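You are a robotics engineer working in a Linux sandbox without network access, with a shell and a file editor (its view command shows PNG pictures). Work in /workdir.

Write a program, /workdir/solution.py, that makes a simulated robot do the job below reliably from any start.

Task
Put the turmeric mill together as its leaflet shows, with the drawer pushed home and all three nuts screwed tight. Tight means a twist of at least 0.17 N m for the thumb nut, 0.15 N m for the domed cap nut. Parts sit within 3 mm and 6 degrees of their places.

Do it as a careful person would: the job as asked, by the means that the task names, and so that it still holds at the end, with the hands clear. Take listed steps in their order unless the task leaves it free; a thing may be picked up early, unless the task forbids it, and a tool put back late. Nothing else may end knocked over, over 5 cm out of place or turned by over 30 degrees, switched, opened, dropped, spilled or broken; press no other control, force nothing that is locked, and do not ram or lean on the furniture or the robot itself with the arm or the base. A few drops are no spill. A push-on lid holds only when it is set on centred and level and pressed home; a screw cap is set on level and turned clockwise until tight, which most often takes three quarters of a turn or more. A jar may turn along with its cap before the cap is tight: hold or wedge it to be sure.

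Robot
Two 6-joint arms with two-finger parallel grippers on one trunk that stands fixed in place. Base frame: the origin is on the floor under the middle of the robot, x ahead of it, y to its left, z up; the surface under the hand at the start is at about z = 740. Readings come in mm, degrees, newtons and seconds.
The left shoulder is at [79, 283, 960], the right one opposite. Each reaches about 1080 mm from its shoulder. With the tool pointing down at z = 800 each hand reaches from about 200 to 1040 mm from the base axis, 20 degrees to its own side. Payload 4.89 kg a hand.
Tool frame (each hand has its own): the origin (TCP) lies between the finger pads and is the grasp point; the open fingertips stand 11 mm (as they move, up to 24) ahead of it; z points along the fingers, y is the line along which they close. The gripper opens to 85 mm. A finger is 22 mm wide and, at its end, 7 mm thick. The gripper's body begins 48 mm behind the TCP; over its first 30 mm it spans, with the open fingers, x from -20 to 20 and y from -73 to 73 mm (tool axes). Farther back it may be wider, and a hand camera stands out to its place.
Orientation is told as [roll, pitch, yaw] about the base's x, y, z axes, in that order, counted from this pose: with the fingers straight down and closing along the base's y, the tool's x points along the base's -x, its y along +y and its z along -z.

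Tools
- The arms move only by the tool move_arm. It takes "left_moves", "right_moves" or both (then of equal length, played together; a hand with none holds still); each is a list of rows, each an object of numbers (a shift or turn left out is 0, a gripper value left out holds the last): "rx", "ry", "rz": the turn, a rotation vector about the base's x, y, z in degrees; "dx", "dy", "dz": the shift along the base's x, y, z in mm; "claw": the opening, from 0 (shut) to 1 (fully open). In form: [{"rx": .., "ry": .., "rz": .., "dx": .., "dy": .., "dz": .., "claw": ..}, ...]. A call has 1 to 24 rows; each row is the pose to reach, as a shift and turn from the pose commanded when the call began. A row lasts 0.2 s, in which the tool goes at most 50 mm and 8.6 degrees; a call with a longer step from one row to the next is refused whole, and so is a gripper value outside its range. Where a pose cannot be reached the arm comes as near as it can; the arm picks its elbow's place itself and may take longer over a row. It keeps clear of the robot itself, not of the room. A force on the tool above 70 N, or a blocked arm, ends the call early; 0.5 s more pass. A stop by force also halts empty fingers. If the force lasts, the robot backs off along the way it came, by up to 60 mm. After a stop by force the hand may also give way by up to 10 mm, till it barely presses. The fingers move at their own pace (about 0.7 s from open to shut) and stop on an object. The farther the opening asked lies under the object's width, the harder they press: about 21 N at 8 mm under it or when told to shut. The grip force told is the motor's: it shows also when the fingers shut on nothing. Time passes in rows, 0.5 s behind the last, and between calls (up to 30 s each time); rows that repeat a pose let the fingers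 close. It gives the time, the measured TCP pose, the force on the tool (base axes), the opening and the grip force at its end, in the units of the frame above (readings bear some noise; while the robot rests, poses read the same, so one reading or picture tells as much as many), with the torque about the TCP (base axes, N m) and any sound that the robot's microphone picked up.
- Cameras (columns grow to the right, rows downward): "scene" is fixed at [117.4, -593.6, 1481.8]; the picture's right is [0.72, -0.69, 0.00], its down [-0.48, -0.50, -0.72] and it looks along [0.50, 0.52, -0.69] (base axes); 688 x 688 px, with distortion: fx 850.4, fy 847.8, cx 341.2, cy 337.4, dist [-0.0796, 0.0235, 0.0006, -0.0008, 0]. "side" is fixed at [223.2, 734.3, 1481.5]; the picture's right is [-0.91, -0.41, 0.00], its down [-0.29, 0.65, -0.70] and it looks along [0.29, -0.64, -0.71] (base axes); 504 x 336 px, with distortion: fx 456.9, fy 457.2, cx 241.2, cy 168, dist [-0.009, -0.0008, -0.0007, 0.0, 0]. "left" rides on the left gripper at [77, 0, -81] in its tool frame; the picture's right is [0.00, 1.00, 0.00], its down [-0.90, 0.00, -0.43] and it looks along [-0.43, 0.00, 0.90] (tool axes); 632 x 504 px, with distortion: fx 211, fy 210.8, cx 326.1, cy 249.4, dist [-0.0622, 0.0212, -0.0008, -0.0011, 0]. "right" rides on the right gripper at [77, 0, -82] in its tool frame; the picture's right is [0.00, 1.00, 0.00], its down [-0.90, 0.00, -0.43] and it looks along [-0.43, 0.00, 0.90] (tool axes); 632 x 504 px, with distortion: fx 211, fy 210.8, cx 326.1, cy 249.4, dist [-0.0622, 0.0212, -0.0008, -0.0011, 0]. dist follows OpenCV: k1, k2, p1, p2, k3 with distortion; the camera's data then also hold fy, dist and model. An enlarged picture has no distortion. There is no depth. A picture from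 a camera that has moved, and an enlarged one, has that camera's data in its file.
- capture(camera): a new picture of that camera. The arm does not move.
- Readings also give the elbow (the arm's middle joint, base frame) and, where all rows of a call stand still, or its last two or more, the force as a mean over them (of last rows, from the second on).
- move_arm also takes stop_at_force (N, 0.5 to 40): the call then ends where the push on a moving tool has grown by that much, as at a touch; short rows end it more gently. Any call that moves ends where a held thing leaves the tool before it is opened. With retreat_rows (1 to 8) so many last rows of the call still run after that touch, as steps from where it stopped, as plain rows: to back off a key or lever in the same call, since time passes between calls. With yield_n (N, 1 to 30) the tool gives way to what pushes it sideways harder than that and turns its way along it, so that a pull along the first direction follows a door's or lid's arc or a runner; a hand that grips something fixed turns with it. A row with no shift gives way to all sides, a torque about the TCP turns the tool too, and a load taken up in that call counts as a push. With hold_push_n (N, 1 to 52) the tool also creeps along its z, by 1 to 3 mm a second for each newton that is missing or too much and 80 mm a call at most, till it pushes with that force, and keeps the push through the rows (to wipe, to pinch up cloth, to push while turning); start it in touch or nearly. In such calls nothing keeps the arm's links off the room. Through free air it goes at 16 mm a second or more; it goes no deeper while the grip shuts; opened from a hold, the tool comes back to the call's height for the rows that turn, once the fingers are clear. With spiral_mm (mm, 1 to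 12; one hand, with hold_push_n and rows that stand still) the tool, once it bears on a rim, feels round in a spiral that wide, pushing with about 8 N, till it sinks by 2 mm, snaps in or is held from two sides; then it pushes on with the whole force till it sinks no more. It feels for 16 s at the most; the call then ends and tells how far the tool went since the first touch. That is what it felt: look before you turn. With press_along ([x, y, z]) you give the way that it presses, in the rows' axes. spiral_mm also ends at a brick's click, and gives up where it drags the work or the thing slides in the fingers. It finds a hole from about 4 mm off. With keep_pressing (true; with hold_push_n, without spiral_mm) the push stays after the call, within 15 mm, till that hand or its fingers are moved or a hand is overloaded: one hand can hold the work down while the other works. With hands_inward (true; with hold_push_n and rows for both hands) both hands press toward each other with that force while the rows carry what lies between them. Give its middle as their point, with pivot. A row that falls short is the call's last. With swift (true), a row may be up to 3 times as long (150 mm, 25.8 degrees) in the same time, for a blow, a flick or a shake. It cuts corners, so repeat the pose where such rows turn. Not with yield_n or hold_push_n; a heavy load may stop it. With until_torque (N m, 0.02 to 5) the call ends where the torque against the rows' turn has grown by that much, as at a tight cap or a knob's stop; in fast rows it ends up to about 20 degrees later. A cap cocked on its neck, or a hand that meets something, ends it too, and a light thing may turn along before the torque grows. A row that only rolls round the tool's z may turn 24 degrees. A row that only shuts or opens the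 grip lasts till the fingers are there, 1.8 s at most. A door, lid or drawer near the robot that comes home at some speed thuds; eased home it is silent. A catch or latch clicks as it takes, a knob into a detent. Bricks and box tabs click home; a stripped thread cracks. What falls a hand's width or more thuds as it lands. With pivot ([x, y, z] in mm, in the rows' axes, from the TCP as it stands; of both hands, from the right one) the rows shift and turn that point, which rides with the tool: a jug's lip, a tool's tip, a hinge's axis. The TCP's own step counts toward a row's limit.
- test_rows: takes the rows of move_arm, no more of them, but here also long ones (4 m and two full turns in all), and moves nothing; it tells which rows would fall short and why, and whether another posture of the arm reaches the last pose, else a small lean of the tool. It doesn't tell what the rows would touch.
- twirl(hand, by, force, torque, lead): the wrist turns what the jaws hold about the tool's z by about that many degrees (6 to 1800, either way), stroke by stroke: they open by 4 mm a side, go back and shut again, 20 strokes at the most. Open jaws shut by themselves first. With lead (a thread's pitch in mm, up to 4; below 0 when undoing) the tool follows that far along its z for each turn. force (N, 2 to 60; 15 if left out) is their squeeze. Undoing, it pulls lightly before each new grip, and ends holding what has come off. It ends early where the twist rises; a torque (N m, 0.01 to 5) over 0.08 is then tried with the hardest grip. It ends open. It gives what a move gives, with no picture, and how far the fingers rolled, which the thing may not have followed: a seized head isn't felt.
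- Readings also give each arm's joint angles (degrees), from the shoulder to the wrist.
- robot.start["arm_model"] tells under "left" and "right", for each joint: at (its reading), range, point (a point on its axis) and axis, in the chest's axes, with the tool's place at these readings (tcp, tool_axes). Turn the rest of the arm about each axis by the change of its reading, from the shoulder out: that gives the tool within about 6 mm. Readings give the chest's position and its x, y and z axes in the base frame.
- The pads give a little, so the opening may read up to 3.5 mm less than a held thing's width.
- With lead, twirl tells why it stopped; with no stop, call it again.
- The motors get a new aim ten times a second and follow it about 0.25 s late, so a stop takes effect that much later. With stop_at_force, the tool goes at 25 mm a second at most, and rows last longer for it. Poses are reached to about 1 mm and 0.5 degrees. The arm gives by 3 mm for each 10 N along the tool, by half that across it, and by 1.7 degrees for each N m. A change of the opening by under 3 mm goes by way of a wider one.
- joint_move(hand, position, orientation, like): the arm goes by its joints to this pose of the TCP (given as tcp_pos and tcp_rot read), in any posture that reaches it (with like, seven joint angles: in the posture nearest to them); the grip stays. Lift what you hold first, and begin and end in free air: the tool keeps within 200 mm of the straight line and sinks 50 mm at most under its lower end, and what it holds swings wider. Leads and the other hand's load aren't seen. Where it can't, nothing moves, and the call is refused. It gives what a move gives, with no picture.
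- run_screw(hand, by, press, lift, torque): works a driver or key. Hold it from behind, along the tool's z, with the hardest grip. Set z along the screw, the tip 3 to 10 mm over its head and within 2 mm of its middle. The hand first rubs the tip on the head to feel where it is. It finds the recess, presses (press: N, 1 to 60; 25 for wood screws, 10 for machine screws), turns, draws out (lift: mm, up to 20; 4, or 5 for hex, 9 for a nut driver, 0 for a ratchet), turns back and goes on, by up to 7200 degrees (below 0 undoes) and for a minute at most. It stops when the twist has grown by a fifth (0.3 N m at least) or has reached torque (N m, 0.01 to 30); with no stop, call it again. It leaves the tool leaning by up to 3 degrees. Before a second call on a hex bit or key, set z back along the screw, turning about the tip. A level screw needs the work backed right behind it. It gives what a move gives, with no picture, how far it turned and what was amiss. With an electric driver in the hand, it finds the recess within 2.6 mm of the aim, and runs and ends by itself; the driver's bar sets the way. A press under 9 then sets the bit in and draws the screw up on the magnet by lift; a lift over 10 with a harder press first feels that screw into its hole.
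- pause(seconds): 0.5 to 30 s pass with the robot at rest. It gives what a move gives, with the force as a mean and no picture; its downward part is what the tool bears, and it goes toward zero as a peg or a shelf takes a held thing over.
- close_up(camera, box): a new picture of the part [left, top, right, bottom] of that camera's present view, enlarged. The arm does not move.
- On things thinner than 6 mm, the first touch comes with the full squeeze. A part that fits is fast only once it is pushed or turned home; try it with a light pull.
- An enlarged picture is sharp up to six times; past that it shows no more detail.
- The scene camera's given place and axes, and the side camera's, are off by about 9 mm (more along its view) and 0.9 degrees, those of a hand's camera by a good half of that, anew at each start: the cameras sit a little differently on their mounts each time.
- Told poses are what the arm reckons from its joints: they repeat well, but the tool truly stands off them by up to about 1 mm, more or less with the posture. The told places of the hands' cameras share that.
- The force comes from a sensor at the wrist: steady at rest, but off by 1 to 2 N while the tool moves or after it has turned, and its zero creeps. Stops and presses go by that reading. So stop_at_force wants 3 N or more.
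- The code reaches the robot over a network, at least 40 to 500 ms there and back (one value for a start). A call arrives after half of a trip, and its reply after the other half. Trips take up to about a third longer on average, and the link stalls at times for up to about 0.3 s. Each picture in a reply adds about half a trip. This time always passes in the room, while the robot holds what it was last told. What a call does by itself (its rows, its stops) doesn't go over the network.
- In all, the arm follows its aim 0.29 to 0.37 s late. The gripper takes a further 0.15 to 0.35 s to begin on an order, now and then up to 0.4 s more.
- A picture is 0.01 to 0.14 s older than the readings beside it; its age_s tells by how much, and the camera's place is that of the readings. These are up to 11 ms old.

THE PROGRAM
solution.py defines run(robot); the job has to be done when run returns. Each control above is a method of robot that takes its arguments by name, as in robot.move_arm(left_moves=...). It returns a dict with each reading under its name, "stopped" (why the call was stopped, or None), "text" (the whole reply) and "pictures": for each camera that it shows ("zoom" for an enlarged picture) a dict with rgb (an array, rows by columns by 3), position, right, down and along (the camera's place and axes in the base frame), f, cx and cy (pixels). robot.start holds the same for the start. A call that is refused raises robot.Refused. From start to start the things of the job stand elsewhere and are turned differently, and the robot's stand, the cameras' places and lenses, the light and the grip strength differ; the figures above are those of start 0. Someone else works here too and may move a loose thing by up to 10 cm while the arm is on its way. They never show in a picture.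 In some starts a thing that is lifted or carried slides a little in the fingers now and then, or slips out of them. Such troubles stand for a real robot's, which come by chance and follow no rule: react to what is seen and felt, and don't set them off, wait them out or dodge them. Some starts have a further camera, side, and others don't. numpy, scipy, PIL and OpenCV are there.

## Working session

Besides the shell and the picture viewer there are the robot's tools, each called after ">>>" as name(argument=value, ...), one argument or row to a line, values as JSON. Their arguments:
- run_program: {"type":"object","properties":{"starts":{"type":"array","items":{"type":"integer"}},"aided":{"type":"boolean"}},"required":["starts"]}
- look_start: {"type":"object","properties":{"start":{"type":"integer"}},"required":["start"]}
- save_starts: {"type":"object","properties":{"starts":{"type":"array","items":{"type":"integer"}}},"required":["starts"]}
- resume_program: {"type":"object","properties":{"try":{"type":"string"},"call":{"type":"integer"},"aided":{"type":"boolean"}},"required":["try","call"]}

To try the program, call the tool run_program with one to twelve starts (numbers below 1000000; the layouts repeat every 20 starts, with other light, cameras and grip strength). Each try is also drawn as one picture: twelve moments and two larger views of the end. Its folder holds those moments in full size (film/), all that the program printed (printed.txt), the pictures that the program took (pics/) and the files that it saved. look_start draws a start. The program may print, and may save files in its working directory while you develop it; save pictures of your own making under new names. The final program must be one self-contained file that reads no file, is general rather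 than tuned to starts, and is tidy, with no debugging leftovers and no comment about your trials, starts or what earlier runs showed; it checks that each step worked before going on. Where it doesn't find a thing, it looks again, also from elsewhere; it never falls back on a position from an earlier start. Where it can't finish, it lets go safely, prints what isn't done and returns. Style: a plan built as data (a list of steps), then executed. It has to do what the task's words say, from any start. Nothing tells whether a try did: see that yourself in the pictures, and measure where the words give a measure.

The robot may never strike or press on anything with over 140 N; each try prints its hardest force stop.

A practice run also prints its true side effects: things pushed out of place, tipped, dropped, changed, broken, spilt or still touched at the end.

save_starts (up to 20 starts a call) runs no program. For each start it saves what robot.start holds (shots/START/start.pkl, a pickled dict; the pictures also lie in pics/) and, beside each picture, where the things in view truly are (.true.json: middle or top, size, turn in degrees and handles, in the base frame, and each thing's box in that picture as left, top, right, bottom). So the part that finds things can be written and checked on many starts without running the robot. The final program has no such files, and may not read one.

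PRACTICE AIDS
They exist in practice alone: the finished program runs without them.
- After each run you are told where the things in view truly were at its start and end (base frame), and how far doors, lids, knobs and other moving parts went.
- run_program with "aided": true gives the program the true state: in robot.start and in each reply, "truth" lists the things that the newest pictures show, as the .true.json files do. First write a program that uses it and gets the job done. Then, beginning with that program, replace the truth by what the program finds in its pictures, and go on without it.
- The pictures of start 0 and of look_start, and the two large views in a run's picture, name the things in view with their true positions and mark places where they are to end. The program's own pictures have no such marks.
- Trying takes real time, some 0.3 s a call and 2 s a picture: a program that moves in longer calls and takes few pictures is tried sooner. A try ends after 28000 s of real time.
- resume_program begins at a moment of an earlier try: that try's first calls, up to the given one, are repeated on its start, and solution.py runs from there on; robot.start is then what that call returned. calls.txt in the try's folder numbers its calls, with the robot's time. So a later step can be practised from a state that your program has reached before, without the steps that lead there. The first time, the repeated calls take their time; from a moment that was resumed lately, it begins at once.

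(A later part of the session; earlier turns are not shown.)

```bash
cd /workdir/my/src; cat 60_job.py
```

```text
# ---------------------------------------------------------------- putting the mill together

@dataclass(frozen=True)
class Seat:
    """Where a part goes, in the box's frame."""
    shape: Shape
    height: float          # of its foot, when it has gone in
    entry: float           # the height that its foot has to clear on the way there
    force: float = 4.0
    spot: tuple = (0.0, 0.0)
    yaws: tuple = tuple(range(0, 360, 15))
    twists: tuple = (0.0,)    # small turns to try if it doesn't go in
    blind: bool = False    # whether the part, in the hand, hides the box from the camera


@dataclass(frozen=True)
class Thread:
    """How a nut is run down."""
    seat: Seat
    height: float          # of its foot, when it is tight
    torque: float          # the least that counts as tight, N m
    stroke: float          # the turn that there is room for
    step: float            # the turn that adds a little to the twist, once the nut is down
    press: float = 0.0     # how far the hand bears down in a stroke, which keeps a loose shaft from turning along


DRAWER_FLOOR, DRAWER_LIFT = 12.0, 17.0
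DRAWER_START, DRAWER_IN, DRAWER_HOME = -136.0, -62.0, -31.0
KNOB_REACH = 56.0 + 11.0      # from the drawer's middle to the TCP of shut fingers on its knob
COLLAR_FOOT = 149.0
NUT_OPENING = 33.0
SEATED_TORQUE, GOAL_TORQUE, TORQUE_NOISE = 0.09, 0.25, 0.02
MOST_TURNS = 20
HEX_CREEP = 6.0               # how far the shaft turns in the crank's play while the nut is run down
SEARCH_OFFSETS = [np.zeros(3)] + [radius * heading(angle) for radius, count in ((1.1, 6), (2.2, 8))
                                  for angle in np.arange(count) * 360 / count]


class Job(Bench):
    """The steps of the leaflet."""

    def __init__(self, robot):
        super().__init__(robot)
        self.seated = {}

    def sight(self, arm, blind=False):
        """Measures the held part and the box from over the box."""
        pose = replace(arm.aim, place=arm.read('tcp_pos'))
        part, held = arm.hold.part, arm.hold.part_at(pose)
        view = arm.look_at(np.vstack([self.box.world(BOX.edges)[:, :3], held.world(held.shape.solid)]))
        seen = measure(view, held, view.unhidden(), 2.4, pose.yaw)
        if seen.clarity < 0.35 or gap(seen.place, held.place) > min(1.6 + 0.5 * part.slides, 2.6):
            part.slides += 1
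            raise Trouble(f'the {part.shape.name} has slid in the fingers')
        arm.hold = replace(Hold.of(seen, pose), part=part, pitch=arm.hold.pitch)
        if not (blind or self.track_box(arm, view, [held])):
            self.look_at_box(arm, arm.aim.yaw)

    def seat_pose(self, arm, hold, seat):
        """The hand's pose, nearest to its present yaw, with the part in its seat; None if there is none in reach."""
        place = self.box.point(*seat.spot, seat.height)
        poses = [arm.unwound(hold.pose_for(place, self.box.yaw + yaw)) for yaw in seat.yaws]
        poses = [pose for pose in poses
                 if arm.reaches(pose) and arm.reaches(pose.shifted((seat.entry + 10 - seat.height) * UP))]
        return min(poses, key=lambda pose: abs(pose.yaw - arm.aim.yaw), default=None)

    def can_seat(self, seat):
        def use(arm, hold):
            pose = self.seat_pose(arm, hold, seat)
            return IMPOSSIBLE if pose is None else min(arm.posture(pose)[0], 120) / 40
        return use

    def insert(self, arm, seat, yaw):
        """Brings the held part into its seat. If it slips out right over the seat, the hand takes it up from there."""
        hold = arm.hold
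        try:
            self.lower(arm, seat, yaw)
        except Trouble:
            pose = arm.unwound(hold.pose_for(self.box.point(*seat.spot, seat.height), yaw + hold.turn))
            if arm.hold is None and gap(arm.aim.place, pose.place) < 50:
                self.take_back(arm, pose, hold)
            raise

    def lower(self, arm, seat, yaw):
        """Lowers the held part into its seat, with the hand at about this yaw, and feels round if it lands high."""
        turn = yaw + arm.hold.turn - self.box.yaw

        def pose(height, offset=np.zeros(3), twist=0.0):
            place = self.box.point(*seat.spot, height) + offset
            return arm.unwound(arm.hold.pose_for(place, self.box.yaw + turn + twist))

        self.travel(arm, pose(seat.entry + 10))
        self.sight(arm, seat.blind)
        self.travel(arm, pose(seat.entry + 10))
        if seat.entry > seat.height + 50 and not arm.move(pose(seat.entry - 10), step=CAREFUL, feel=seat.force):
            arm.move(pose(seat.height + 20), step=GENTLE, feel=seat.force)
        tries = [(SEARCH_OFFSETS[0], twist) for twist in seat.twists]
        tries += [(offset, seat.twists[k % len(seat.twists)]) for k, offset in enumerate(SEARCH_OFFSETS[1:])]
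        foot = None
        for offset, twist in tries:
            if foot is not None:
                arm.move(arm.aim.shifted(3 * UP), pose(foot + 3, offset, twist), step=GENTLE)
            step = CAREFUL if foot is None else CAREFUL / 2
            arm.move(pose(seat.height - 2.5, offset, twist), step=step, feel=seat.force)
            foot = arm.hold.part_at(arm.measured()).place[2] - arm.table
            if foot < seat.height + 2.5:
                arm.hold.part.fitted, self.seated[seat] = True, arm.hold.part
                return
        raise Trouble(f'the {seat.shape.name} did not go in')

    def sits(self, arm, part, height):
        """Lifts the hand off a fitted part, and tells whether the part is seen where it should be."""
        part.place[2] = arm.table + height
        for lift in (55, 30):
            arm.move(arm.aim.shifted(lift * UP))
            view = arm.look_at(part.world(np.vstack([part.shape.solid, part.shape.surround])))
            seen = measure(view, part, view.unhidden(), 2.4)
            if seen.clarity > 0.4 and gap(seen.place, part.place) < 2.5:
                part.place = seen.place
                return True
        return False

    def unfit(self, part):
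        part.fitted = False
        self.seated = {seat: other for seat, other in self.seated.items() if other is not part}

    def take_back(self, arm, pose, hold):
        """Takes hold of a part that may lie askew in its seat, where the hand would have it in this pose."""
        part, grip = hold.part, hold.part.shape.grip
        self.unfit(part)
        part.lose(pose.place)
        above, opening = pose.at(max(arm.aim.place[2], pose.place[2] + 55)), min(1.25 * grip.opening, FULL_OPEN)
        arm.move(arm.aim.at(above.place[2]), above, opening=opening)
        arm.move(pose, step=GENTLE, feel=4)
        turns = [-30 if arm.posture(pose)[2] > 0 else 30] * 5 * (part.shape is RING)
        while arm.shut() > grip.width + 2.5 and turns:    # a cocked ring comes free only if held where it is narrowest
            arm.roll(replace(arm.aim, yaw=arm.aim.yaw + turns.pop()), opening)
        if arm.opening > grip.width - 4:
            arm.hold = replace(hold, rough=True)

    def leave(self, arm, height):
        """Lets go of a part in its seat. If it then doesn't sit right, the hand takes it again."""
        pose, hold = arm.aim, arm.hold
        if not self.sits(arm, self.let_go(arm), height):
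            self.take_back(arm, pose, hold)
            raise Trouble(f'the {hold.part.shape.name} does not sit right')

    def fit(self, seat):
        """Fetches a part, lowers it into its seat and checks that it sits there."""
        parts, use = self.loose(seat.shape), self.can_seat(seat)
        if seat.blind:
            self.find_lost()
            grasp = self.best_grasp(parts[0], use)
            self.look_at_box(grasp.arm if grasp else self.arms[0], 0)
        arm = self.fetch(parts, use)
        self.insert(arm, seat, self.seat_pose(arm, arm.hold, seat).yaw)
        self.leave(arm, seat.height)

    # The drawer

    def drawer_path(self, turn):
        """Points that the drawer and the hand pass on their way in, with the hand turned so from the drawer."""
        points = []
        for y in np.linspace(DRAWER_START, DRAWER_IN, 8):
            drawer = Part(DRAWER, self.box.point(0, y, DRAWER_LIFT), self.box.yaw)
            pose = Pose(drawer.point(*DRAWER.grip.spot), drawer.yaw + turn)
            points += [moved(hand_points(FULL_OPEN), pose.tool, pose.place),
                       drawer.world(DRAWER.solid * [1, 1, 0] - DRAWER_LIFT * UP)]
        return np.vstack(points)

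    def clear_way(self):
        """Moves aside what lies before the drawer's opening."""
        path = np.vstack([self.drawer_path(turn) for turn in DRAWER.grip.turns])
        self.keep_free = path[path[:, 2] < TABLE + 60]
        self.find_lost()
        for part in self.loose():
            if part.shape is not DRAWER and clearance(path, part.world(part.shape.solid)) < 8:
                self.set_down(self.fetch([part], any_use))

    def insert_drawer(self):
        """Carries the drawer by its front and slides it in as far as the fingers can follow."""
        def pose(hold, y, z):
            return hold.pose_for(self.box.point(0, y, z), self.box.yaw)

        def use(arm, hold):
            if all(arm.reaches(pose(hold, y, z)) for y, z in ((0, 120), (DRAWER_START, 120), (DRAWER_START, 0))):
                return min(rooms[round(-hold.turn) % 360], GOOD_ROOM)
            return IMPOSSIBLE

        self.clear_way()
        rooms = {turn: clearance(self.drawer_path(turn), self.clutter) for turn in DRAWER.grip.turns}
        arm = self.fetch(self.loose(DRAWER), use)
        self.travel(arm, pose(arm.hold, 0, 120))
        self.sight(arm)
        self.travel(arm, pose(arm.hold, DRAWER_START, 70))
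        if arm.move(arm.unwound(pose(arm.hold, DRAWER_START, DRAWER_LIFT)), step=GENTLE, feel=5):
            raise Trouble('something lies before the box')
        start = arm.aim
        if arm.move(arm.unwound(pose(arm.hold, DRAWER_IN, DRAWER_LIFT)), step=4, feel=5):
            arm.move(start, step=GENTLE)
            raise Trouble('the drawer caught on the box')
        arm.move(arm.unwound(pose(arm.hold, DRAWER_IN, DRAWER_FLOOR - 1)), step=1.5, feel=3)
        self.let_go(arm).fitted, self.keep_free = True, np.zeros((0, 3))
        arm.move(arm.aim.shifted(LOOK_HEIGHT * UP))

    def push_drawer(self):
        """Pushes on the knob with shut fingers, and checks by where they stopped that the drawer is home."""
        def pose(y, z, turn):
            return Pose(self.box.point(0, y - KNOB_REACH, z), self.box.yaw + turn)

        drawer = next(part for part in self.parts if part.shape is DRAWER)
        options = [(arm, turn) for arm in self.arms for turn in DRAWER.grip.turns
                   if arm.reaches(pose(DRAWER_IN - 15, 110, turn))]
        arm, turn = min(options, key=lambda option: (option[0].parked, abs(wrap(
            self.box.yaw + option[1] - option[0].aim.yaw))))
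        self.travel(arm, pose(DRAWER_IN - 15, 110, turn), 0)
        start = arm.unwound(pose(DRAWER_IN - 15, 48, turn))
        if arm.move(start, step=GENTLE, feel=5):
            raise Trouble('something lies before the drawer')
        arm.move(arm.unwound(pose(DRAWER_HOME + 4, 48, turn)), step=3, feel=6)
        stop = arm.read('tcp_pos')
        arm.move(start)
        self.look_at_box(arm, arm.aim.yaw)
        depth = self.box.local(stop)[1] + KNOB_REACH
        drawer.place = self.box.point(0, min(depth, DRAWER_HOME), DRAWER_FLOOR)
        if depth < DRAWER_HOME - 2.5:
            raise Trouble(f'the drawer stands {DRAWER_HOME - depth:.0f} mm out')

    # The nuts

    def stroke(self, arm, thread):
        """The hand's pose on a tight nut at the start of a stroke, and how far it can turn from there."""
        place = self.box.point(*thread.seat.spot, thread.height + thread.seat.shape.grip.spot[2] - 1 + thread.press / 2)
        inward = bearing(self.box.place - place) if any(thread.seat.spot) else arm.posture(Pose(place, 0))[1]
        pose = arm.unwound(Pose(place, inward))
        twist = arm.posture(pose)[2]
        before, after = (min(thread.stroke / 2, WRIST_TWIST - 1 - way * twist) for way in (1, -1))
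        return replace(pose, yaw=pose.yaw + before), before + after

    def can_screw(self, thread):
        def use(arm, hold):
            pose, stroke = self.stroke(arm, thread)
            return stroke / 10 if stroke > 45 and arm.reaches(pose.shifted(30 * UP)) else IMPOSSIBLE
        return use

    def reach_nut(self, thread, back=0.0):
        """Sets open fingers round the nut on its thread, this far past the start of a stroke. Gives the arm."""
        use = self.can_screw(thread)
        arm = max((arm for arm in self.arms if not arm.busy), key=lambda arm: use(arm, None) - arm.parked)
        nut = self.seated[thread.seat]
        if arm.parked:
            self.look_at_box(arm, 0)
        pose = self.stroke(arm, thread)[0]
        pose = Pose(at_height(nut.place, pose.place[2]), pose.yaw - back)
        self.travel(arm, pose.shifted(50 * UP), NUT_OPENING)
        if arm.move(pose, step=GENTLE, feel=5):
            raise Trouble(f'the fingers did not get round the {nut.shape.name}')
        return arm

    def tighten(self, thread):
        """Puts a nut on and runs it down stroke by stroke, till the wrist feels the twist that counts as tight."""
        if thread.seat in self.seated:
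            arm = self.reach_nut(thread)
        else:
            arm = self.fetch(self.loose(thread.seat.shape), self.can_screw(thread))
            self.insert(arm, thread.seat, self.stroke(arm, thread)[0].yaw)
            arm.hold.part.place = arm.hold.part_at(arm.aim).place
        nut, (start, stroke) = self.seated[thread.seat], self.stroke(arm, thread)
        start = replace(start, place=at_height(nut.place, start.place[2]))
        end = Pose(start.place - thread.press * UP, start.yaw - stroke)
        arm.roll(end.at(arm.aim.place[2] - thread.press), 0 if arm.hold else NUT_OPENING)
        arm.open(NUT_OPENING)
        drift = arm.twist(3)    # the sensor's zero drifts as the wrist turns
        arm.roll(start, NUT_OPENING)
        drift -= arm.twist(3)
        for _ in range(int(MOST_TURNS * 360 / stroke)):
            down = arm.roll(end, 0, torque=SEATED_TORQUE + max(drift, 0))
            if abs(arm.opening - nut.shape.grip.width) > 2.5:
                raise Trouble(f'the {nut.shape.name} is not between the fingers')
            arm.roll(start, NUT_OPENING)
            if down:
                if self.wrench(arm, thread, end, drift) > thread.torque + TORQUE_NOISE:
                    break
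                arm.roll(start, NUT_OPENING)
        else:
            raise Trouble(f'the {nut.shape.name} did not come tight')
        if not self.sits(arm, nut, thread.height):
            raise Trouble(f'the {nut.shape.name} is not all the way down')

    @staticmethod
    def wrench(arm, thread, end, drift):
        """Turns a nut on in small steps, till it is well tight or the fingers slip. Gives the greatest twist."""
        start, zero, twists = arm.aim, arm.twist(3), [0.0]
        for turned in np.arange(thread.step, start.yaw - end.yaw, thread.step):
            arm.roll(replace(end, yaw=start.yaw - turned), 0)
            zero += drift * thread.step / (start.yaw - end.yaw)
            twists.append(arm.twist() - zero)
            slipped = max(twists) > max(thread.torque + TORQUE_NOISE, twists[-1] + 0.07)
            if max(twists) > GOAL_TORQUE or slipped or (turned > 45 and max(twists) < 0.05):
                break
        arm.open(NUT_OPENING)
        return float(max(twists - np.linspace(0, arm.twist(3) - zero, len(twists))))

    # The crank

    def knob_pose(self, crank):
        """The pose in which a hand holds the crank's knob from the side."""
        pose = Pose(crank.point(KNOB_X, 0, KNOB.grip.spot[2]), crank.yaw + 180, 60)
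        return pose.shifted(-14 * pose.tool[:, 2])

    def turn_shaft(self, arm):
        """Turns the shaft till its hexagon about suits a crank that points to a side. Gives the angle that is left."""
        for _ in range(5):
            collar = Part(COLLAR, at_height(self.box.place, arm.table + COLLAR_FOOT))
            pose = arm.unwound(Pose(collar.place + 80 * UP, arm.posture(Pose(collar.place, 0))[1]))
            self.travel(arm, pose, NUT_OPENING)
            hexagon = find_hexagon(arm.look_at(collar.world(COLLAR.solid)), collar)
            if hexagon is None:
                self.look_at_box(arm, pose.yaw)
                continue
            miss = wrap(hexagon.yaw - HEX_CREEP - 90, 60)
            if abs(miss) < 8:
                return miss
            pose = replace(pose, place=hexagon.place + 37 * UP)
            if arm.move(pose, step=GENTLE, feel=5) or not 3 < arm.shut() < 8:
                raise Trouble('the fingers did not get round the top of the shaft')
            arm.roll(replace(pose, yaw=pose.yaw - miss), 0, 8)
            arm.open(NUT_OPENING)
        raise Trouble('the shaft is not turned to suit the crank')

    def fit_crank(self, seat, thread):
        """Sets the crank on the shaft. It would tip by itself, so the other hand holds its knob till the nut is on."""
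        def toward_helper(arm, miss=0.0):
            return replace(seat, yaws=(miss - 90 * arm.side - self.box.yaw,))

        def crank_use(worker):
            knob = self.knob_pose(Part(CRANK, self.box.point(0, 0, seat.height), -90 * worker.side))

            def use(arm, hold):
                if arm is not worker or abs(wrap(hold.turn)) > 90 or not self.other(arm).reaches(knob):
                    return IMPOSSIBLE
                return self.can_seat(toward_helper(arm))(arm, hold) + self.can_screw(thread)(arm, hold)
            return use

        def nut_use(worker):
            def use(arm, hold):
                own_side = arm.side * (hold.part.place[1] - self.box.place[1]) > -30
                return 0.0 if arm is worker and own_side else IMPOSSIBLE
            return use

        def fitness(arm):
            able = crank_use(arm)(arm, Hold(crank, -np.array(CRANK.grip.spot), 0, 0))
            return able + 30 * self.handy(crank, crank_use(arm)) + 20 * self.handy(nut, nut_use(arm))

        self.find_lost()
        (crank,), (nut,) = self.loose(CRANK), self.loose(CAP_NUT)
        if nut.shape.tilt:
            self.set_down(self.fetch([nut], any_use))
        arm = max(self.arms, key=fitness)
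        if not self.handy(nut, nut_use(arm)):
            self.set_down(self.fetch([nut], any_use), nut_use(arm))
        miss = self.turn_shaft(arm)
        self.fetch([crank], crank_use(arm))
        self.insert(arm, seat, self.seat_pose(arm, arm.hold, toward_helper(arm, miss)).yaw)
        self.hand_over(arm)

    def hand_over(self, arm):
        """The other hand takes the crank's knob from the side, and then this one lets go."""
        helper, crank, held = self.other(arm), arm.hold.part, arm.hold.part_at(arm.measured())
        pose = helper.unwound(self.knob_pose(held))
        arm.busy = True
        try:
            self.travel(helper, pose.shifted(-120 * pose.tool[:, 2]), KNOB.grip.opening)
        finally:
            arm.busy, helper.busy = False, True
        try:
            helper.move(pose.shifted(-50 * pose.tool[:, 2]))
            if helper.move(pose, step=GENTLE, feel=6) or abs(helper.shut() - KNOB.grip.width) > 3:
                raise Trouble('the other hand did not get hold of the knob')
            self.leave(arm, held.place[2] - arm.table)
        except Trouble:
            self.release_knob()
            raise
        if gap(crank.place, self.box.place) > 2:    # the shaft has been pulled aslant
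            shift = at_height(self.box.place - crank.place, 0)
            helper.move(helper.aim.shifted(shift), step=CAREFUL, feel=6)
            crank.place += shift

    def fasten_crank(self, seat, thread):
        """Screws the cap nut on. If the one free hand can't get it, the crank comes off again to free the other."""
        if seat not in self.seated:
            self.fit_crank(seat, thread)
        try:
            self.tighten(thread)
        except Missing:
            self.take_crank_off(self.seated[seat])
            raise

    def take_crank_off(self, crank):
        """The free hand takes the crank back from the one that holds its knob, and sets it down."""
        arm = min(self.arms, key=lambda arm: arm.busy)
        if arm.hold:
            self.set_down(arm)
        pose = arm.unwound(Pose(crank.point(*CRANK.grip.spot), crank.yaw))
        self.travel(arm, pose.shifted(55 * UP), CRANK.grip.opening)
        if arm.move(pose, step=GENTLE, feel=5) or abs(arm.shut() - CRANK.grip.width) > 3:
            raise Trouble('the fingers did not get round the crank')
        self.unfit(crank)
        arm.hold = Hold.of(crank, pose)
        self.release_knob()
        self.set_down(arm)

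    def release_knob(self):
        for arm in self.arms:
            if arm.busy:
                arm.open(KNOB.grip.opening)
                arm.move(arm.aim.shifted(-120 * arm.aim.tool[:, 2]))
                arm.busy = False
                self.park(arm)

    def measure_crank(self, arm, crank):
        """Looks down on the fitted crank and notes which way it points."""
        above = self.box.point(0, 0, 290)
        poses = [arm.unwound(Pose(above, crank.yaw + turn)) for turn in (90, -90, 120, -120, 180, 0)]
        pose = min([pose for pose in poses if arm.reaches(pose)][:2], key=lambda pose: abs(pose.yaw - arm.aim.yaw))
        self.travel(arm, pose, FULL_OPEN)
        view = arm.look_at(crank.world(disc(CRANK.radius, 20, step=30)))
        mask, hub = view.unhidden(), crank.place[:2]
        guess = next(peaks(view, CRANK_ARM, hub - 2, hub + 2, 1.0, mask, crank.place[2], 1), crank)
        seen = measure(view, Part(CRANK_ARM, crank.place, guess.yaw), mask, 1.8)
        if seen.score < 0.3 or gap(seen.place, crank.place) > 4:
            raise Trouble('the crank does not sit right')
        crank.yaw = seen.yaw

    def point_crank(self, seat, thread):
        """Swings the crank, which turns freely with the shaft and the tight nut, to where the leaflet shows it."""
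        self.release_knob()
        crank, arm = self.seated[seat], min(self.arms, key=lambda arm: arm.parked)
        for _ in range(6):
            self.measure_crank(arm, crank)
            miss = wrap(crank.yaw - self.box.yaw)
            if abs(miss) < 1.5:
                return
            stroke = self.stroke(arm, thread)[1]
            swing = float(np.clip(miss, -stroke, stroke))
            arm = self.reach_nut(thread, (stroke - swing) / 2)
            arm.roll(replace(arm.aim, yaw=arm.aim.yaw - swing), 0, max(abs(swing) / 20, 4.0))
            arm.open(NUT_OPENING)
            crank.yaw -= swing
        raise Trouble('the crank does not point the right way')

    # After trouble, and at the end

    def recover(self):
        """Puts down what a hand has in it and lifts the hands off the work, but for one that holds the knob."""
        for arm in self.arms:
            if arm.hold:
                self.unfit(arm.hold.part)
                self.set_down(arm)
            elif not (arm.busy or arm.parked):
                arm.open(min(arm.opening + 10, FULL_OPEN))
                arm.move(arm.aim.at(max(arm.aim.place[2], TABLE + 240)))

    def clear_hands(self):
        self.recover()
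        self.release_knob()
        for arm in self.arms:
            if not arm.parked:
                self.park(arm)
```

```bash
cd /workdir/my/src; cat 50_bench.py 70_plan.py
```

```text
# ---------------------------------------------------------------- finding, fetching and setting down

HIGH = TABLE + 300
SURVEY_WINDOW = (168, 30, 484, 282)
FINGER_WINDOW = (186, 230, 466, 454)
SURVEY_STOPS = (477, 637, 797)
LOOK_HEIGHT = 75.0
LEAST_ROOM, GOOD_ROOM = 4.5, 13.0
IMPOSSIBLE = -np.inf


def clearance(points, obstacles):
    """The least distance, up to 30, from the points to the columns under the obstacle points."""
    near = ((obstacles[:, :2] > points[:, :2].min(0) - 30) & (obstacles[:, :2] < points[:, :2].max(0) + 30)).all(1)
    obstacles = obstacles[near & (obstacles[:, 2] > points[:, 2].min() - 30)].astype(np.float32)
    if not len(obstacles):
        return 30.0
    points = points[points[:, 2] < obstacles[:, 2].max() + 30].astype(np.float32)
    x, y, z = (points[:, i, None] - obstacles[:, i] for i in range(3))
    return float(np.sqrt(min((x * x + y * y + np.maximum(z, 0) ** 2).min(), 900.0)))


def parking_pose(arm):
    return Pose(np.array([450, 470 * arm.side, HIGH]), 0)


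def any_use(arm, hold):
    return 0.0


def can_tip(arm, hold):
    return 0.0 if hold.pitch > 0 else IMPOSSIBLE


@dataclass
class Grasp:
    """A way to take a part, with the room that it leaves round the hand."""
    merit: float
    room: float
    arm: Arm
    part: Part
    grip: Grip
    turn: float

    def pose(self):
        yaw = self.part.yaw + self.turn
        place = self.part.point(*self.grip.spot) + self.grip.ahead * heading(yaw)
        return self.arm.unwound(Pose(place, yaw, self.grip.pitch))


class Bench:
    """What is known of the table and the parts on it, and the ways to move among them.

    A `use` is a function that tells how well an arm, with a given hold on a part, could do what comes next.
    """

    def __init__(self, robot):
        readings = dict(robot.start)
        self.arms = [Arm(robot, name, readings) for name in ('left', 'right')]
        self.box, self.parts = None, [Part(shape) for shape in LOOSE_PARTS]
        self.views, self.clutter, self.keep_free = [], np.zeros((0, 3)), np.zeros((0, 3))
        self.misses = []       # the poses in which a hand has failed to take a part

    def other(self, arm):
        return next(other for other in self.arms if other is not arm)

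    def loose(self, shape=None):
        return [part for part in self.parts if not part.fitted and shape in (None, part.shape.rests[0])]

    def standing(self, *skip):
        """The box and the parts whose places are known, but for these and any in a hand."""
        skip += tuple(arm.hold.part for arm in self.arms if arm.hold)
        return [part for part in [self.box] + self.parts if part and part.place is not None and part not in skip]

    def obstacles(self, arm, *skip):
        other = self.other(arm)
        points = [self.clutter] + [part.world(part.shape.solid) for part in self.standing(*skip)]
        return np.vstack(points + [other.body(other.aim)] * other.busy)

    # Moving about

    def safe_height(self, arm, poses, opening):
        """The lowest height of the TCP at which the hand and its load pass over everything in these poses."""
        def cells(points):
            return tuple(np.clip(np.round((points[:, :2] + [0, 1000]) / 5).astype(int), 0, 399).T)

        tops, obstacles = np.full((400, 400), TABLE, np.float32), self.obstacles(arm)
        np.maximum.at(tops, cells(obstacles), obstacles[:, 2])
        tops = cv2.dilate(tops, cv2.getStructuringElement(cv2.MORPH_ELLIPSE, (9, 9)))
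        bodies = [(pose, arm.body(pose, width)) for pose in poses for width in {arm.opening, opening}]
        return max(pose.place[2] + (tops[cells(body)] - body[:, 2]).max() + 16 for pose, body in bodies)

    def travel(self, arm, goal, opening=None, alone=True):
        """Takes the hand up, across and down to a pose in free air."""
        other = self.other(arm)
        if alone and not (other.parked or other.busy):
            self.park(other)
        goal = arm.unwound(goal)
        z = self.safe_height(arm, [arm.aim] + arm.aim.steps_to(goal, 20), opening)
        if gap(arm.aim.place, goal.place) < 5 and arm.aim.angle_to(goal) < 3 and opening in (None, arm.opening):
            z = TABLE
        corners = [arm.aim.at(z)] * bool(z > arm.aim.place[2]) + [goal.at(z)] * bool(z > goal.place[2])
        if opening is not None and z > arm.aim.place[2]:
            arm.move(corners.pop(0))
        arm.move(*corners, goal, opening=opening)

    def raised(self, arm, pose, opening=None):
        """The pose, lifted if need be till the hand is clear of everything."""
        return pose.at(max(pose.place[2], self.safe_height(arm, [pose], opening)))

    def park(self, arm):
        self.travel(arm, parking_pose(arm), alone=False)
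        arm.parked = True

    # Looking

    def survey(self):
        """Pictures of the whole table, taken by both hands from high up."""
        self.views = []
        for x in SURVEY_STOPS:
            move_both({arm: Pose(np.array([x, 210 * arm.side, HIGH]), 0) for arm in self.arms}, FULL_OPEN)
            self.views += [arm.view(SURVEY_WINDOW) for arm in self.arms]
        move_both({arm: parking_pose(arm) for arm in self.arms})
        for arm in self.arms:
            arm.parked = True

    def more_views(self, near=None):
        """New pictures from high up, one at a time, beginning over the given point."""
        spots = [(x, y) for y in (0, -210, 210, -420, 420) for x in (400, 560, 720)]
        if near is not None:
            spots = [near[:2] - [20, 0]] + sorted(spots, key=lambda spot: gap(spot, near))
        for yaw in (0, 90):
            for spot in spots:
                poses = {arm: Pose(at_height(np.array(spot) + 77 * heading(yaw * arm.side)[:2], HIGH), yaw * arm.side)
                         for arm in self.arms if not arm.busy}
                poses = {arm: arm.within_reach(pose) for arm, pose in poses.items() if arm.side * spot[1] > -220}
                if poses:
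                    arm = max(poses, key=lambda arm: arm.side * spot[1] + 150 * (not arm.parked))
                    self.travel(arm, poses[arm], FULL_OPEN)
                    yield arm, arm.view(SURVEY_WINDOW)

    def inspect(self, part, spot, slack=5.0):
        """Looks straight down on a spot, and tells whether the part lies there."""
        options = [(arm, Pose(spot + 120 * UP + 77 * heading(yaw), yaw))
                   for arm in self.arms for yaw in range(-135, 136, 45) if not arm.busy]
        options = [(arm, self.raised(arm, pose, FULL_OPEN)) for arm, pose in options]
        options = [(arm, pose) for arm, pose in options if arm.reaches(pose)]
        if not options:
            return False
        arm, pose = min(options, key=lambda option: option[1].place[2] + 40 * option[0].parked
                        + abs(option[1].yaw - option[0].aim.yaw) / 5)
        self.travel(arm, pose, FULL_OPEN)
        reach = 2 * max(rest.radius for rest in part.shape.rests) + slack + 5
        view = arm.look_at(spot + disc(reach, 0, step=reach))
        found = find_resting(view, part.shape, arm.grounded(spot), self.standing(), slack)
        if found is None:
            return False
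        doubtful = on_box(spot) or clearance(found.place[None], self.clutter) < 8
        if doubtful and found.shape.tilt and found.score < 0.7:    # a fallen part's outline fits many things
            return False
        part.shape, part.place, part.yaw = found.shape, found.place, found.yaw
        return True

    def search(self, part):
        """Looks about till the part is found, standing or fallen over, beginning where it was last."""
        tried = []
        corners = [self.box.point(x, -x, BOX_TOP) for x in (45, -45) if part.last is not None]
        for arm, view in islice(self.more_views(part.last), 5 if any(arm.busy for arm in self.arms) else None):
            found = find_part([view], part.shape.rests[0], self.standing(), arm.table)
            strays = (spot for spot in find_strays(view, part.shape, self.standing(), arm.table)
                      if clearance(spot[None], self.clutter) > 8)
            spots = chain([found.place] if found else [], strays)
            for spot in islice((spot for spot in spots if all(gap(spot, old) > 15 for old in tried)), 3):
                tried.append(spot)
                if self.inspect(part, spot):
                    return
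            while corners:
                if self.inspect(part, corners.pop(), 65):
                    return
        raise Missing(f'the {part.shape.name} is nowhere to be seen')

    def find_lost(self):
        for part in self.loose():
            if part.place is None:
                self.search(part)

    def find_box(self):
        self.survey()
        boxes = [box for box in map(find_box, self.views) if box]
        extra = (find_box(view) for _, view in self.more_views())
        self.box = max(boxes, key=lambda box: box.score) if boxes else next(filter(None, extra), None)
        if self.box is None:
            raise Trouble('the box is nowhere to be seen')
        self.box.place[2] = TABLE

    def calibrate_cameras(self):
        """Finds how each camera really sits on its hand, and the table's height as that arm reckons it."""
        for arm in self.arms:
            views, boxes = [], []
            for yaw in (40, -60):
                self.travel(arm, Pose(self.box.place + 190 * UP, yaw * arm.side), FULL_OPEN)
                views.append(arm.view((166, 72, 486, 327)))
                boxes.append(find_box(views[-1], self.box.place, 130))
                if boxes[-1] is None:
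                    self.find_box()
                    raise Trouble('the box was not where it had been')
                self.box.place[:2] = boxes[-1].place[:2]
            self.park(arm)
            fingers = arm.view(FINGER_WINDOW)
            arm.mount[:], box = calibrate(views, boxes, fingers)
            if min(support(view, box.world(BOX.edges), view.unhidden())[0] for view in views) < 0.75:
                arm.mount[:] = 0
                raise Trouble(f'the pictures of the {arm.name} camera do not agree')
            self.box, arm.table = box, box.place[2]
            self.views += views

    def find_front(self):
        """Looks at the box's faces till it finds the one with the drawer's opening."""
        faces = [Part(BOX, self.box.place, self.box.yaw + turn) for turn in (0, 90, 180, 270)]
        for face in sorted(faces, key=lambda face: -abs(heading(face.yaw)[1] - 0.1)):
            eye = face.point(0, -190, 250)
            poses = [(arm, arm.unwound(Pose(eye + 77 * heading(face.yaw + turn), face.yaw + turn)))
                     for arm in self.arms for turn in (0, 45, 90, 135, 180)]
            arm, pose = min(((arm, pose) for arm, pose in poses if arm.reaches(pose)),
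                            key=lambda option: abs(option[1].yaw) - option[0].side * eye[1])
            self.travel(arm, pose, FULL_OPEN)
            view = arm.look_at(face.world(slab(-80, 80, -80, 0, BOX_TOP, 40)))
            self.views.append(view)
            if opening_contrast(view, face) > 0.08:
                self.box.yaw = wrap(face.yaw)
                return
        raise Trouble('no face of the box shows an opening')

    def find_parts(self):
        """Finds each loose part in the pictures so far, or else in new ones, and notes what else is on the table."""
        for part in self.loose():
            found = find_part(self.views, part.shape, self.standing(part), self.box.place[2])
            if found:
                part.place, part.yaw = found.place, found.yaw
        self.clutter = map_clutter(self.views, self.standing())
        for part in self.loose():
            if part.place is None:
                self.search(part)
                self.clutter = self.clutter[np.hypot(*(self.clutter - part.place).T[:2]) > part.shape.radius + 40]

    def track_box(self, arm, view, hiding=()):
        """Measures the box anew, and with it what is fitted. Tells whether it was still about where it had been."""
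        fitted = [part for part in self.parts if part.fitted]
        guess = Part(BOX, at_height(self.box.place, arm.table), self.box.yaw)
        on_top = [part for part in fitted if part.shape is not DRAWER]
        box = measure(view, guess, view.unhidden([*on_top, *hiding]), 4.0)
        stayed = box.score > 0.3
        if not stayed:
            box = find_box(view, guess.place, 130)
            if box is None:
                return False
            box.place[2], box.yaw = arm.table, guess.yaw + wrap(box.yaw - guess.yaw, 90)
        for part in fitted:
            part.place, part.yaw = box.world(self.box.local(part.place))[0], part.yaw + box.yaw - self.box.yaw
        self.box = box
        return stayed

    def look_at_box(self, arm, yaw):
        for height in (215, 300, 300):
            pose = arm.unwound(Pose(self.box.place + height * UP, yaw))
            self.travel(arm, arm.within_reach(self.raised(arm, pose)))
            hiding = [arm.hold.part_at(arm.aim)] if arm.hold else []
            if self.track_box(arm, arm.look_at(self.box.world(disc(0.5 * height, BOX_TOP, step=50))), hiding):
                return
        raise Trouble('the box is not where it had been')

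    # Fetching

    def best_grasp(self, part, use, rough=False):
        """The arm and the turn of the hand that suit the part, its neighbours and its use best, or None."""
        options, grips = [], part.shape.grips + (part.shape.rough_grips if rough else ())
        for arm in [arm for arm in self.arms if not arm.busy]:
            obstacles = self.obstacles(arm, part)
            obstacles = obstacles[obstacles[:, 2] > part.place[2] + 2.5 * on_box(part.place)]
            for grasp in (Grasp(0.0, 0.0, arm, part, grip, turn) for grip in grips for turn in grip.turns):
                pose = grasp.pose()
                above = pose.shifted(LOOK_HEIGHT * UP)
                grasp.merit = use(arm, Hold.of(part, pose)) if arm.reaches(pose) and arm.reaches(above) else IMPOSSIBLE
                if grasp.merit > IMPOSSIBLE:
                    grasp.room = min(clearance(arm.hull(pose, grasp.grip.opening), obstacles), GOOD_ROOM)
                    grasp.room -= 5 * sum(pose.resembles(miss) for miss in self.misses)
                    grasp.merit += (grasp.room - (grasp.room < LEAST_ROOM) * (65 - 10 * grasp.room)
                                    + min(arm.posture(above)[0], 100) / 40 + min(arm.side * part.place[1], 0) / 100
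                                    - abs(pose.yaw - arm.aim.yaw) / 120 - 0.5 * arm.parked - 6 * grasp.grip.rough)
                    options.append(grasp)
        return max(options, key=lambda grasp: grasp.merit, default=None)

    def handy(self, part, use):
        grasp = self.best_grasp(part, use)
        return grasp is not None and grasp.room >= LEAST_ROOM

    def pick(self, grasp):
        """Looks at the part from close by and takes it. Tells whether it is in the hand."""
        arm, part, grip = grasp.arm, grasp.part, grasp.grip
        part.place = arm.grounded(part.place)
        self.travel(arm, grasp.pose().shifted(LOOK_HEIGHT * UP), grip.opening)
        view = arm.look_at(part.world(np.vstack([part.shape.solid, part.shape.surround])))
        seen = measure(view, part, view.unhidden(), 8.0)
        if seen.score < part.shape.match and seen.clarity < 0.8:
            part.lose(part.place)
            return False
        stayed = gap(seen.place, part.place) < 6
        part.place, part.yaw = seen.place, seen.yaw
        if not stayed:
            return False
        pose = grasp.pose()
        above = pose.at(arm.aim.place[2])
        arm.move(above)
        if not arm.move(pose, step=GENTLE, feel=5):
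            pose = replace(pose, place=arm.read('tcp_pos'))
            if abs(arm.shut() - grip.width) < 2.5 or grip.rough and arm.opening > 6:
                arm.hold = replace(Hold.of(part, pose), rough=grip.rough)
                arm.hold.offset[1] = -(spin(arm.hold.turn) @ grip.spot)[1]
                return True
            arm.open(grip.opening)
        self.misses.append(pose)
        arm.move(above)
        return False

    def fetch(self, parts, use):
        """Takes one of these parts so that it can be used, first standing it up or making room if need be."""
        for _ in range(14):
            self.find_lost()
            lying = [part for part in parts if part.shape.tilt][:1]
            astray = [part for part in parts if on_box(part.place)]
            wanted, need = (lying, can_tip) if lying else (astray or parts, use)
            grasps = filter(None, (self.best_grasp(part, need) for part in wanted))
            grasp = max(grasps, key=lambda grasp: grasp.merit, default=None)
            if grasp is None or grasp.room < LEAST_ROOM:
                if self.make_room(grasp.part if grasp else wanted[0], need):
                    continue
            if grasp is None:
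                raise Missing(f'the {parts[0].shape.name} is out of reach')
            if self.pick(grasp):
                if lying:
                    self.tip_over(grasp.arm, use)
                elif astray:    # it may have lain askew there
                    self.set_down(grasp.arm, use)
                else:
                    return grasp.arm
        raise Missing(f'the {parts[0].shape.name} could not be taken')

    def tip_over(self, arm, use):
        """Sets a fallen part down again with the hand leaning the other way, which turns it toward upright."""
        part, hold = arm.hold.part, arm.hold.tipped()
        part.shape, arm.hold = hold.part.shape, replace(hold, part=part)
        self.set_down(arm, can_tip if part.shape.tilt else use)
        if not part.shape.tilt:
            part.lose(part.place)
            self.inspect(part, part.last)

    def make_room(self, part, use):
        """Moves the part, or else a neighbour that hems it in, to a free spot. Tells whether anything was moved."""
        solid = part.world(part.shape.solid * [1, 1, 0])
        neighbours = [other for other in self.standing(part, self.box) if not other.fitted
                      and gap(other.place, part.place) < other.shape.radius + part.shape.radius + 50]
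        neighbours.sort(key=lambda other: clearance(solid, other.world(other.shape.solid)))
        grasps = filter(None, (self.best_grasp(other, any_use, rough=True) for other in [part] + neighbours))
        grasp = max(grasps, key=lambda grasp: min(grasp.room, LEAST_ROOM), default=None)
        if grasp is None or grasp.room < 1:
            return False
        if self.pick(grasp):
            self.set_down(grasp.arm, *((use,) if grasp.part is part else (any_use, part)))
        return True

    def free_pose(self, arm, use, away_from):
        """The nearest pose in which the held part stands free on the table and can be taken again for its use."""
        hold, shape = arm.hold, arm.hold.part.shape
        obstacles, here = self.obstacles(arm), hold.part_at(arm.aim)
        taken = cKDTree(np.vstack([obstacles, self.keep_free])[:, :2])
        spots = [np.array([x, self.box.place[1] + y, arm.table])
                 for x in range(330, 800, 20) for y in range(-340, 341, 20)]
        if away_from:
            spots = [spot for spot in spots if gap(spot, away_from.place) > shape.radius + away_from.shape.radius + 60]
        for margin in (35, 18):
            for spot in sorted(spots, key=lambda spot: gap(spot, here.place) + 0.3 * gap(spot, self.box.place)):
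                for turn in (0, 45, -45, 90, -90, 135, -135, 180) if taken.query(spot[:2])[0] > margin else ():
                    part, pose = Part(shape, spot, here.yaw + turn), arm.unwound(hold.pose_for(spot, here.yaw + turn))
                    if (taken.query(part.world(shape.solid)[:, :2])[0].min() > margin
                            and arm.reaches(pose) and arm.reaches(pose.shifted(LOOK_HEIGHT * UP))
                            and clearance(arm.hull(pose, shape.grip.opening), obstacles) > 10):
                        grasp = self.best_grasp(part, use)
                        if grasp and grasp.room > 10:
                            return pose
                        if not shape.period:
                            break
        raise Missing(f'there is no free spot for the {shape.name}')

    def set_down(self, arm, use=any_use, away_from=None):
        """Stands the held part on a free spot."""
        pose, rough = self.free_pose(arm, use, away_from), arm.hold.rough
        self.travel(arm, pose.shifted(25 * UP))
        arm.move(pose.shifted(-3 * UP), step=CAREFUL, feel=4)
        part = self.let_go(arm)
        part.place[2] = arm.table
        if rough:
            part.lose(part.place)
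        arm.move(arm.aim.shifted(LOOK_HEIGHT * UP))

    @staticmethod
    def let_go(arm):
        part, now = arm.hold.part, arm.hold.part_at(replace(arm.aim, place=arm.read('tcp_pos')))
        part.place, part.yaw = now.place, now.yaw
        arm.open(part.shape.grip.opening)
        return part


# ---------------------------------------------------------------- the plan

NEAR_STUD = Thread(Seat(THUMB_NUT, 88, 94, 4, (-56, -56)), 82, 0.17, 90, 4)
FAR_STUD = Thread(Seat(THUMB_NUT, 88, 94, 4, (56, 56)), 82, 0.17, 90, 4)
SHAFT_END = Thread(Seat(CAP_NUT, 179, 186, 4), 173, 0.15, 216, 9, press=4)
SHAFT_HEX = Seat(CRANK, 163, 186, 3)

PLAN = [
    ('find the box', Job.find_box),
    ('calibrate the cameras', Job.calibrate_cameras),
    ('find the front of the box', Job.find_front),
    ('find the parts', Job.find_parts),
    ('slide the drawer in', Job.insert_drawer),
    ('push the drawer home', Job.push_drawer),
    ('set the ring burr in', Job.fit, Seat(RING, 60, 78)),
    ('stand the burr shaft in it', Job.fit, Seat(SHAFT, 60, 90)),
    ('set the hopper on its studs', Job.fit, Seat(HOPPER, 78, 186, yaws=(45, 225), twists=(0, 0.8, -0.8), blind=True)),
    ('screw the first thumb nut tight', Job.tighten, NEAR_STUD),
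    ('screw the second thumb nut tight', Job.tighten, FAR_STUD),
    ('put the lid on', Job.fit, Seat(LID, 123, 186)),
    ('put the collar on', Job.fit, Seat(COLLAR, COLLAR_FOOT, 186)),
    ('put the crank on', Job.fit_crank, SHAFT_HEX, SHAFT_END),
    ('screw the cap nut tight', Job.fasten_crank, SHAFT_HEX, SHAFT_END),
    ('point the crank as the leaflet shows', Job.point_crank, SHAFT_HEX, SHAFT_END),
]
TRIES, SEARCHES = 14, 3


def attempt(job, name, action, *arguments):
    """Does one step, backing off and trying again after trouble. Tells whether it is done."""
    troubles = []
    while len(troubles) < TRIES and sum(isinstance(trouble, Missing) for trouble in troubles) < SEARCHES:
        try:
            if troubles:
                job.recover()
            action(job, *arguments)
            return True
        except Exception as trouble:
            print(f'Could not {name}: {trouble}.')
            troubles.append(trouble)
    return False


def run(robot):
    job = Job(robot)
    done = 0
    while done < len(PLAN) and attempt(job, *PLAN[done]):
        done += 1
    attempt(job, 'take the hands clear', Job.clear_hands)
    left = [name for name, *_ in PLAN[done:]]
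    print(f'Not done: {"; ".join(left)}.' if left else 'The mill is put together.')
```

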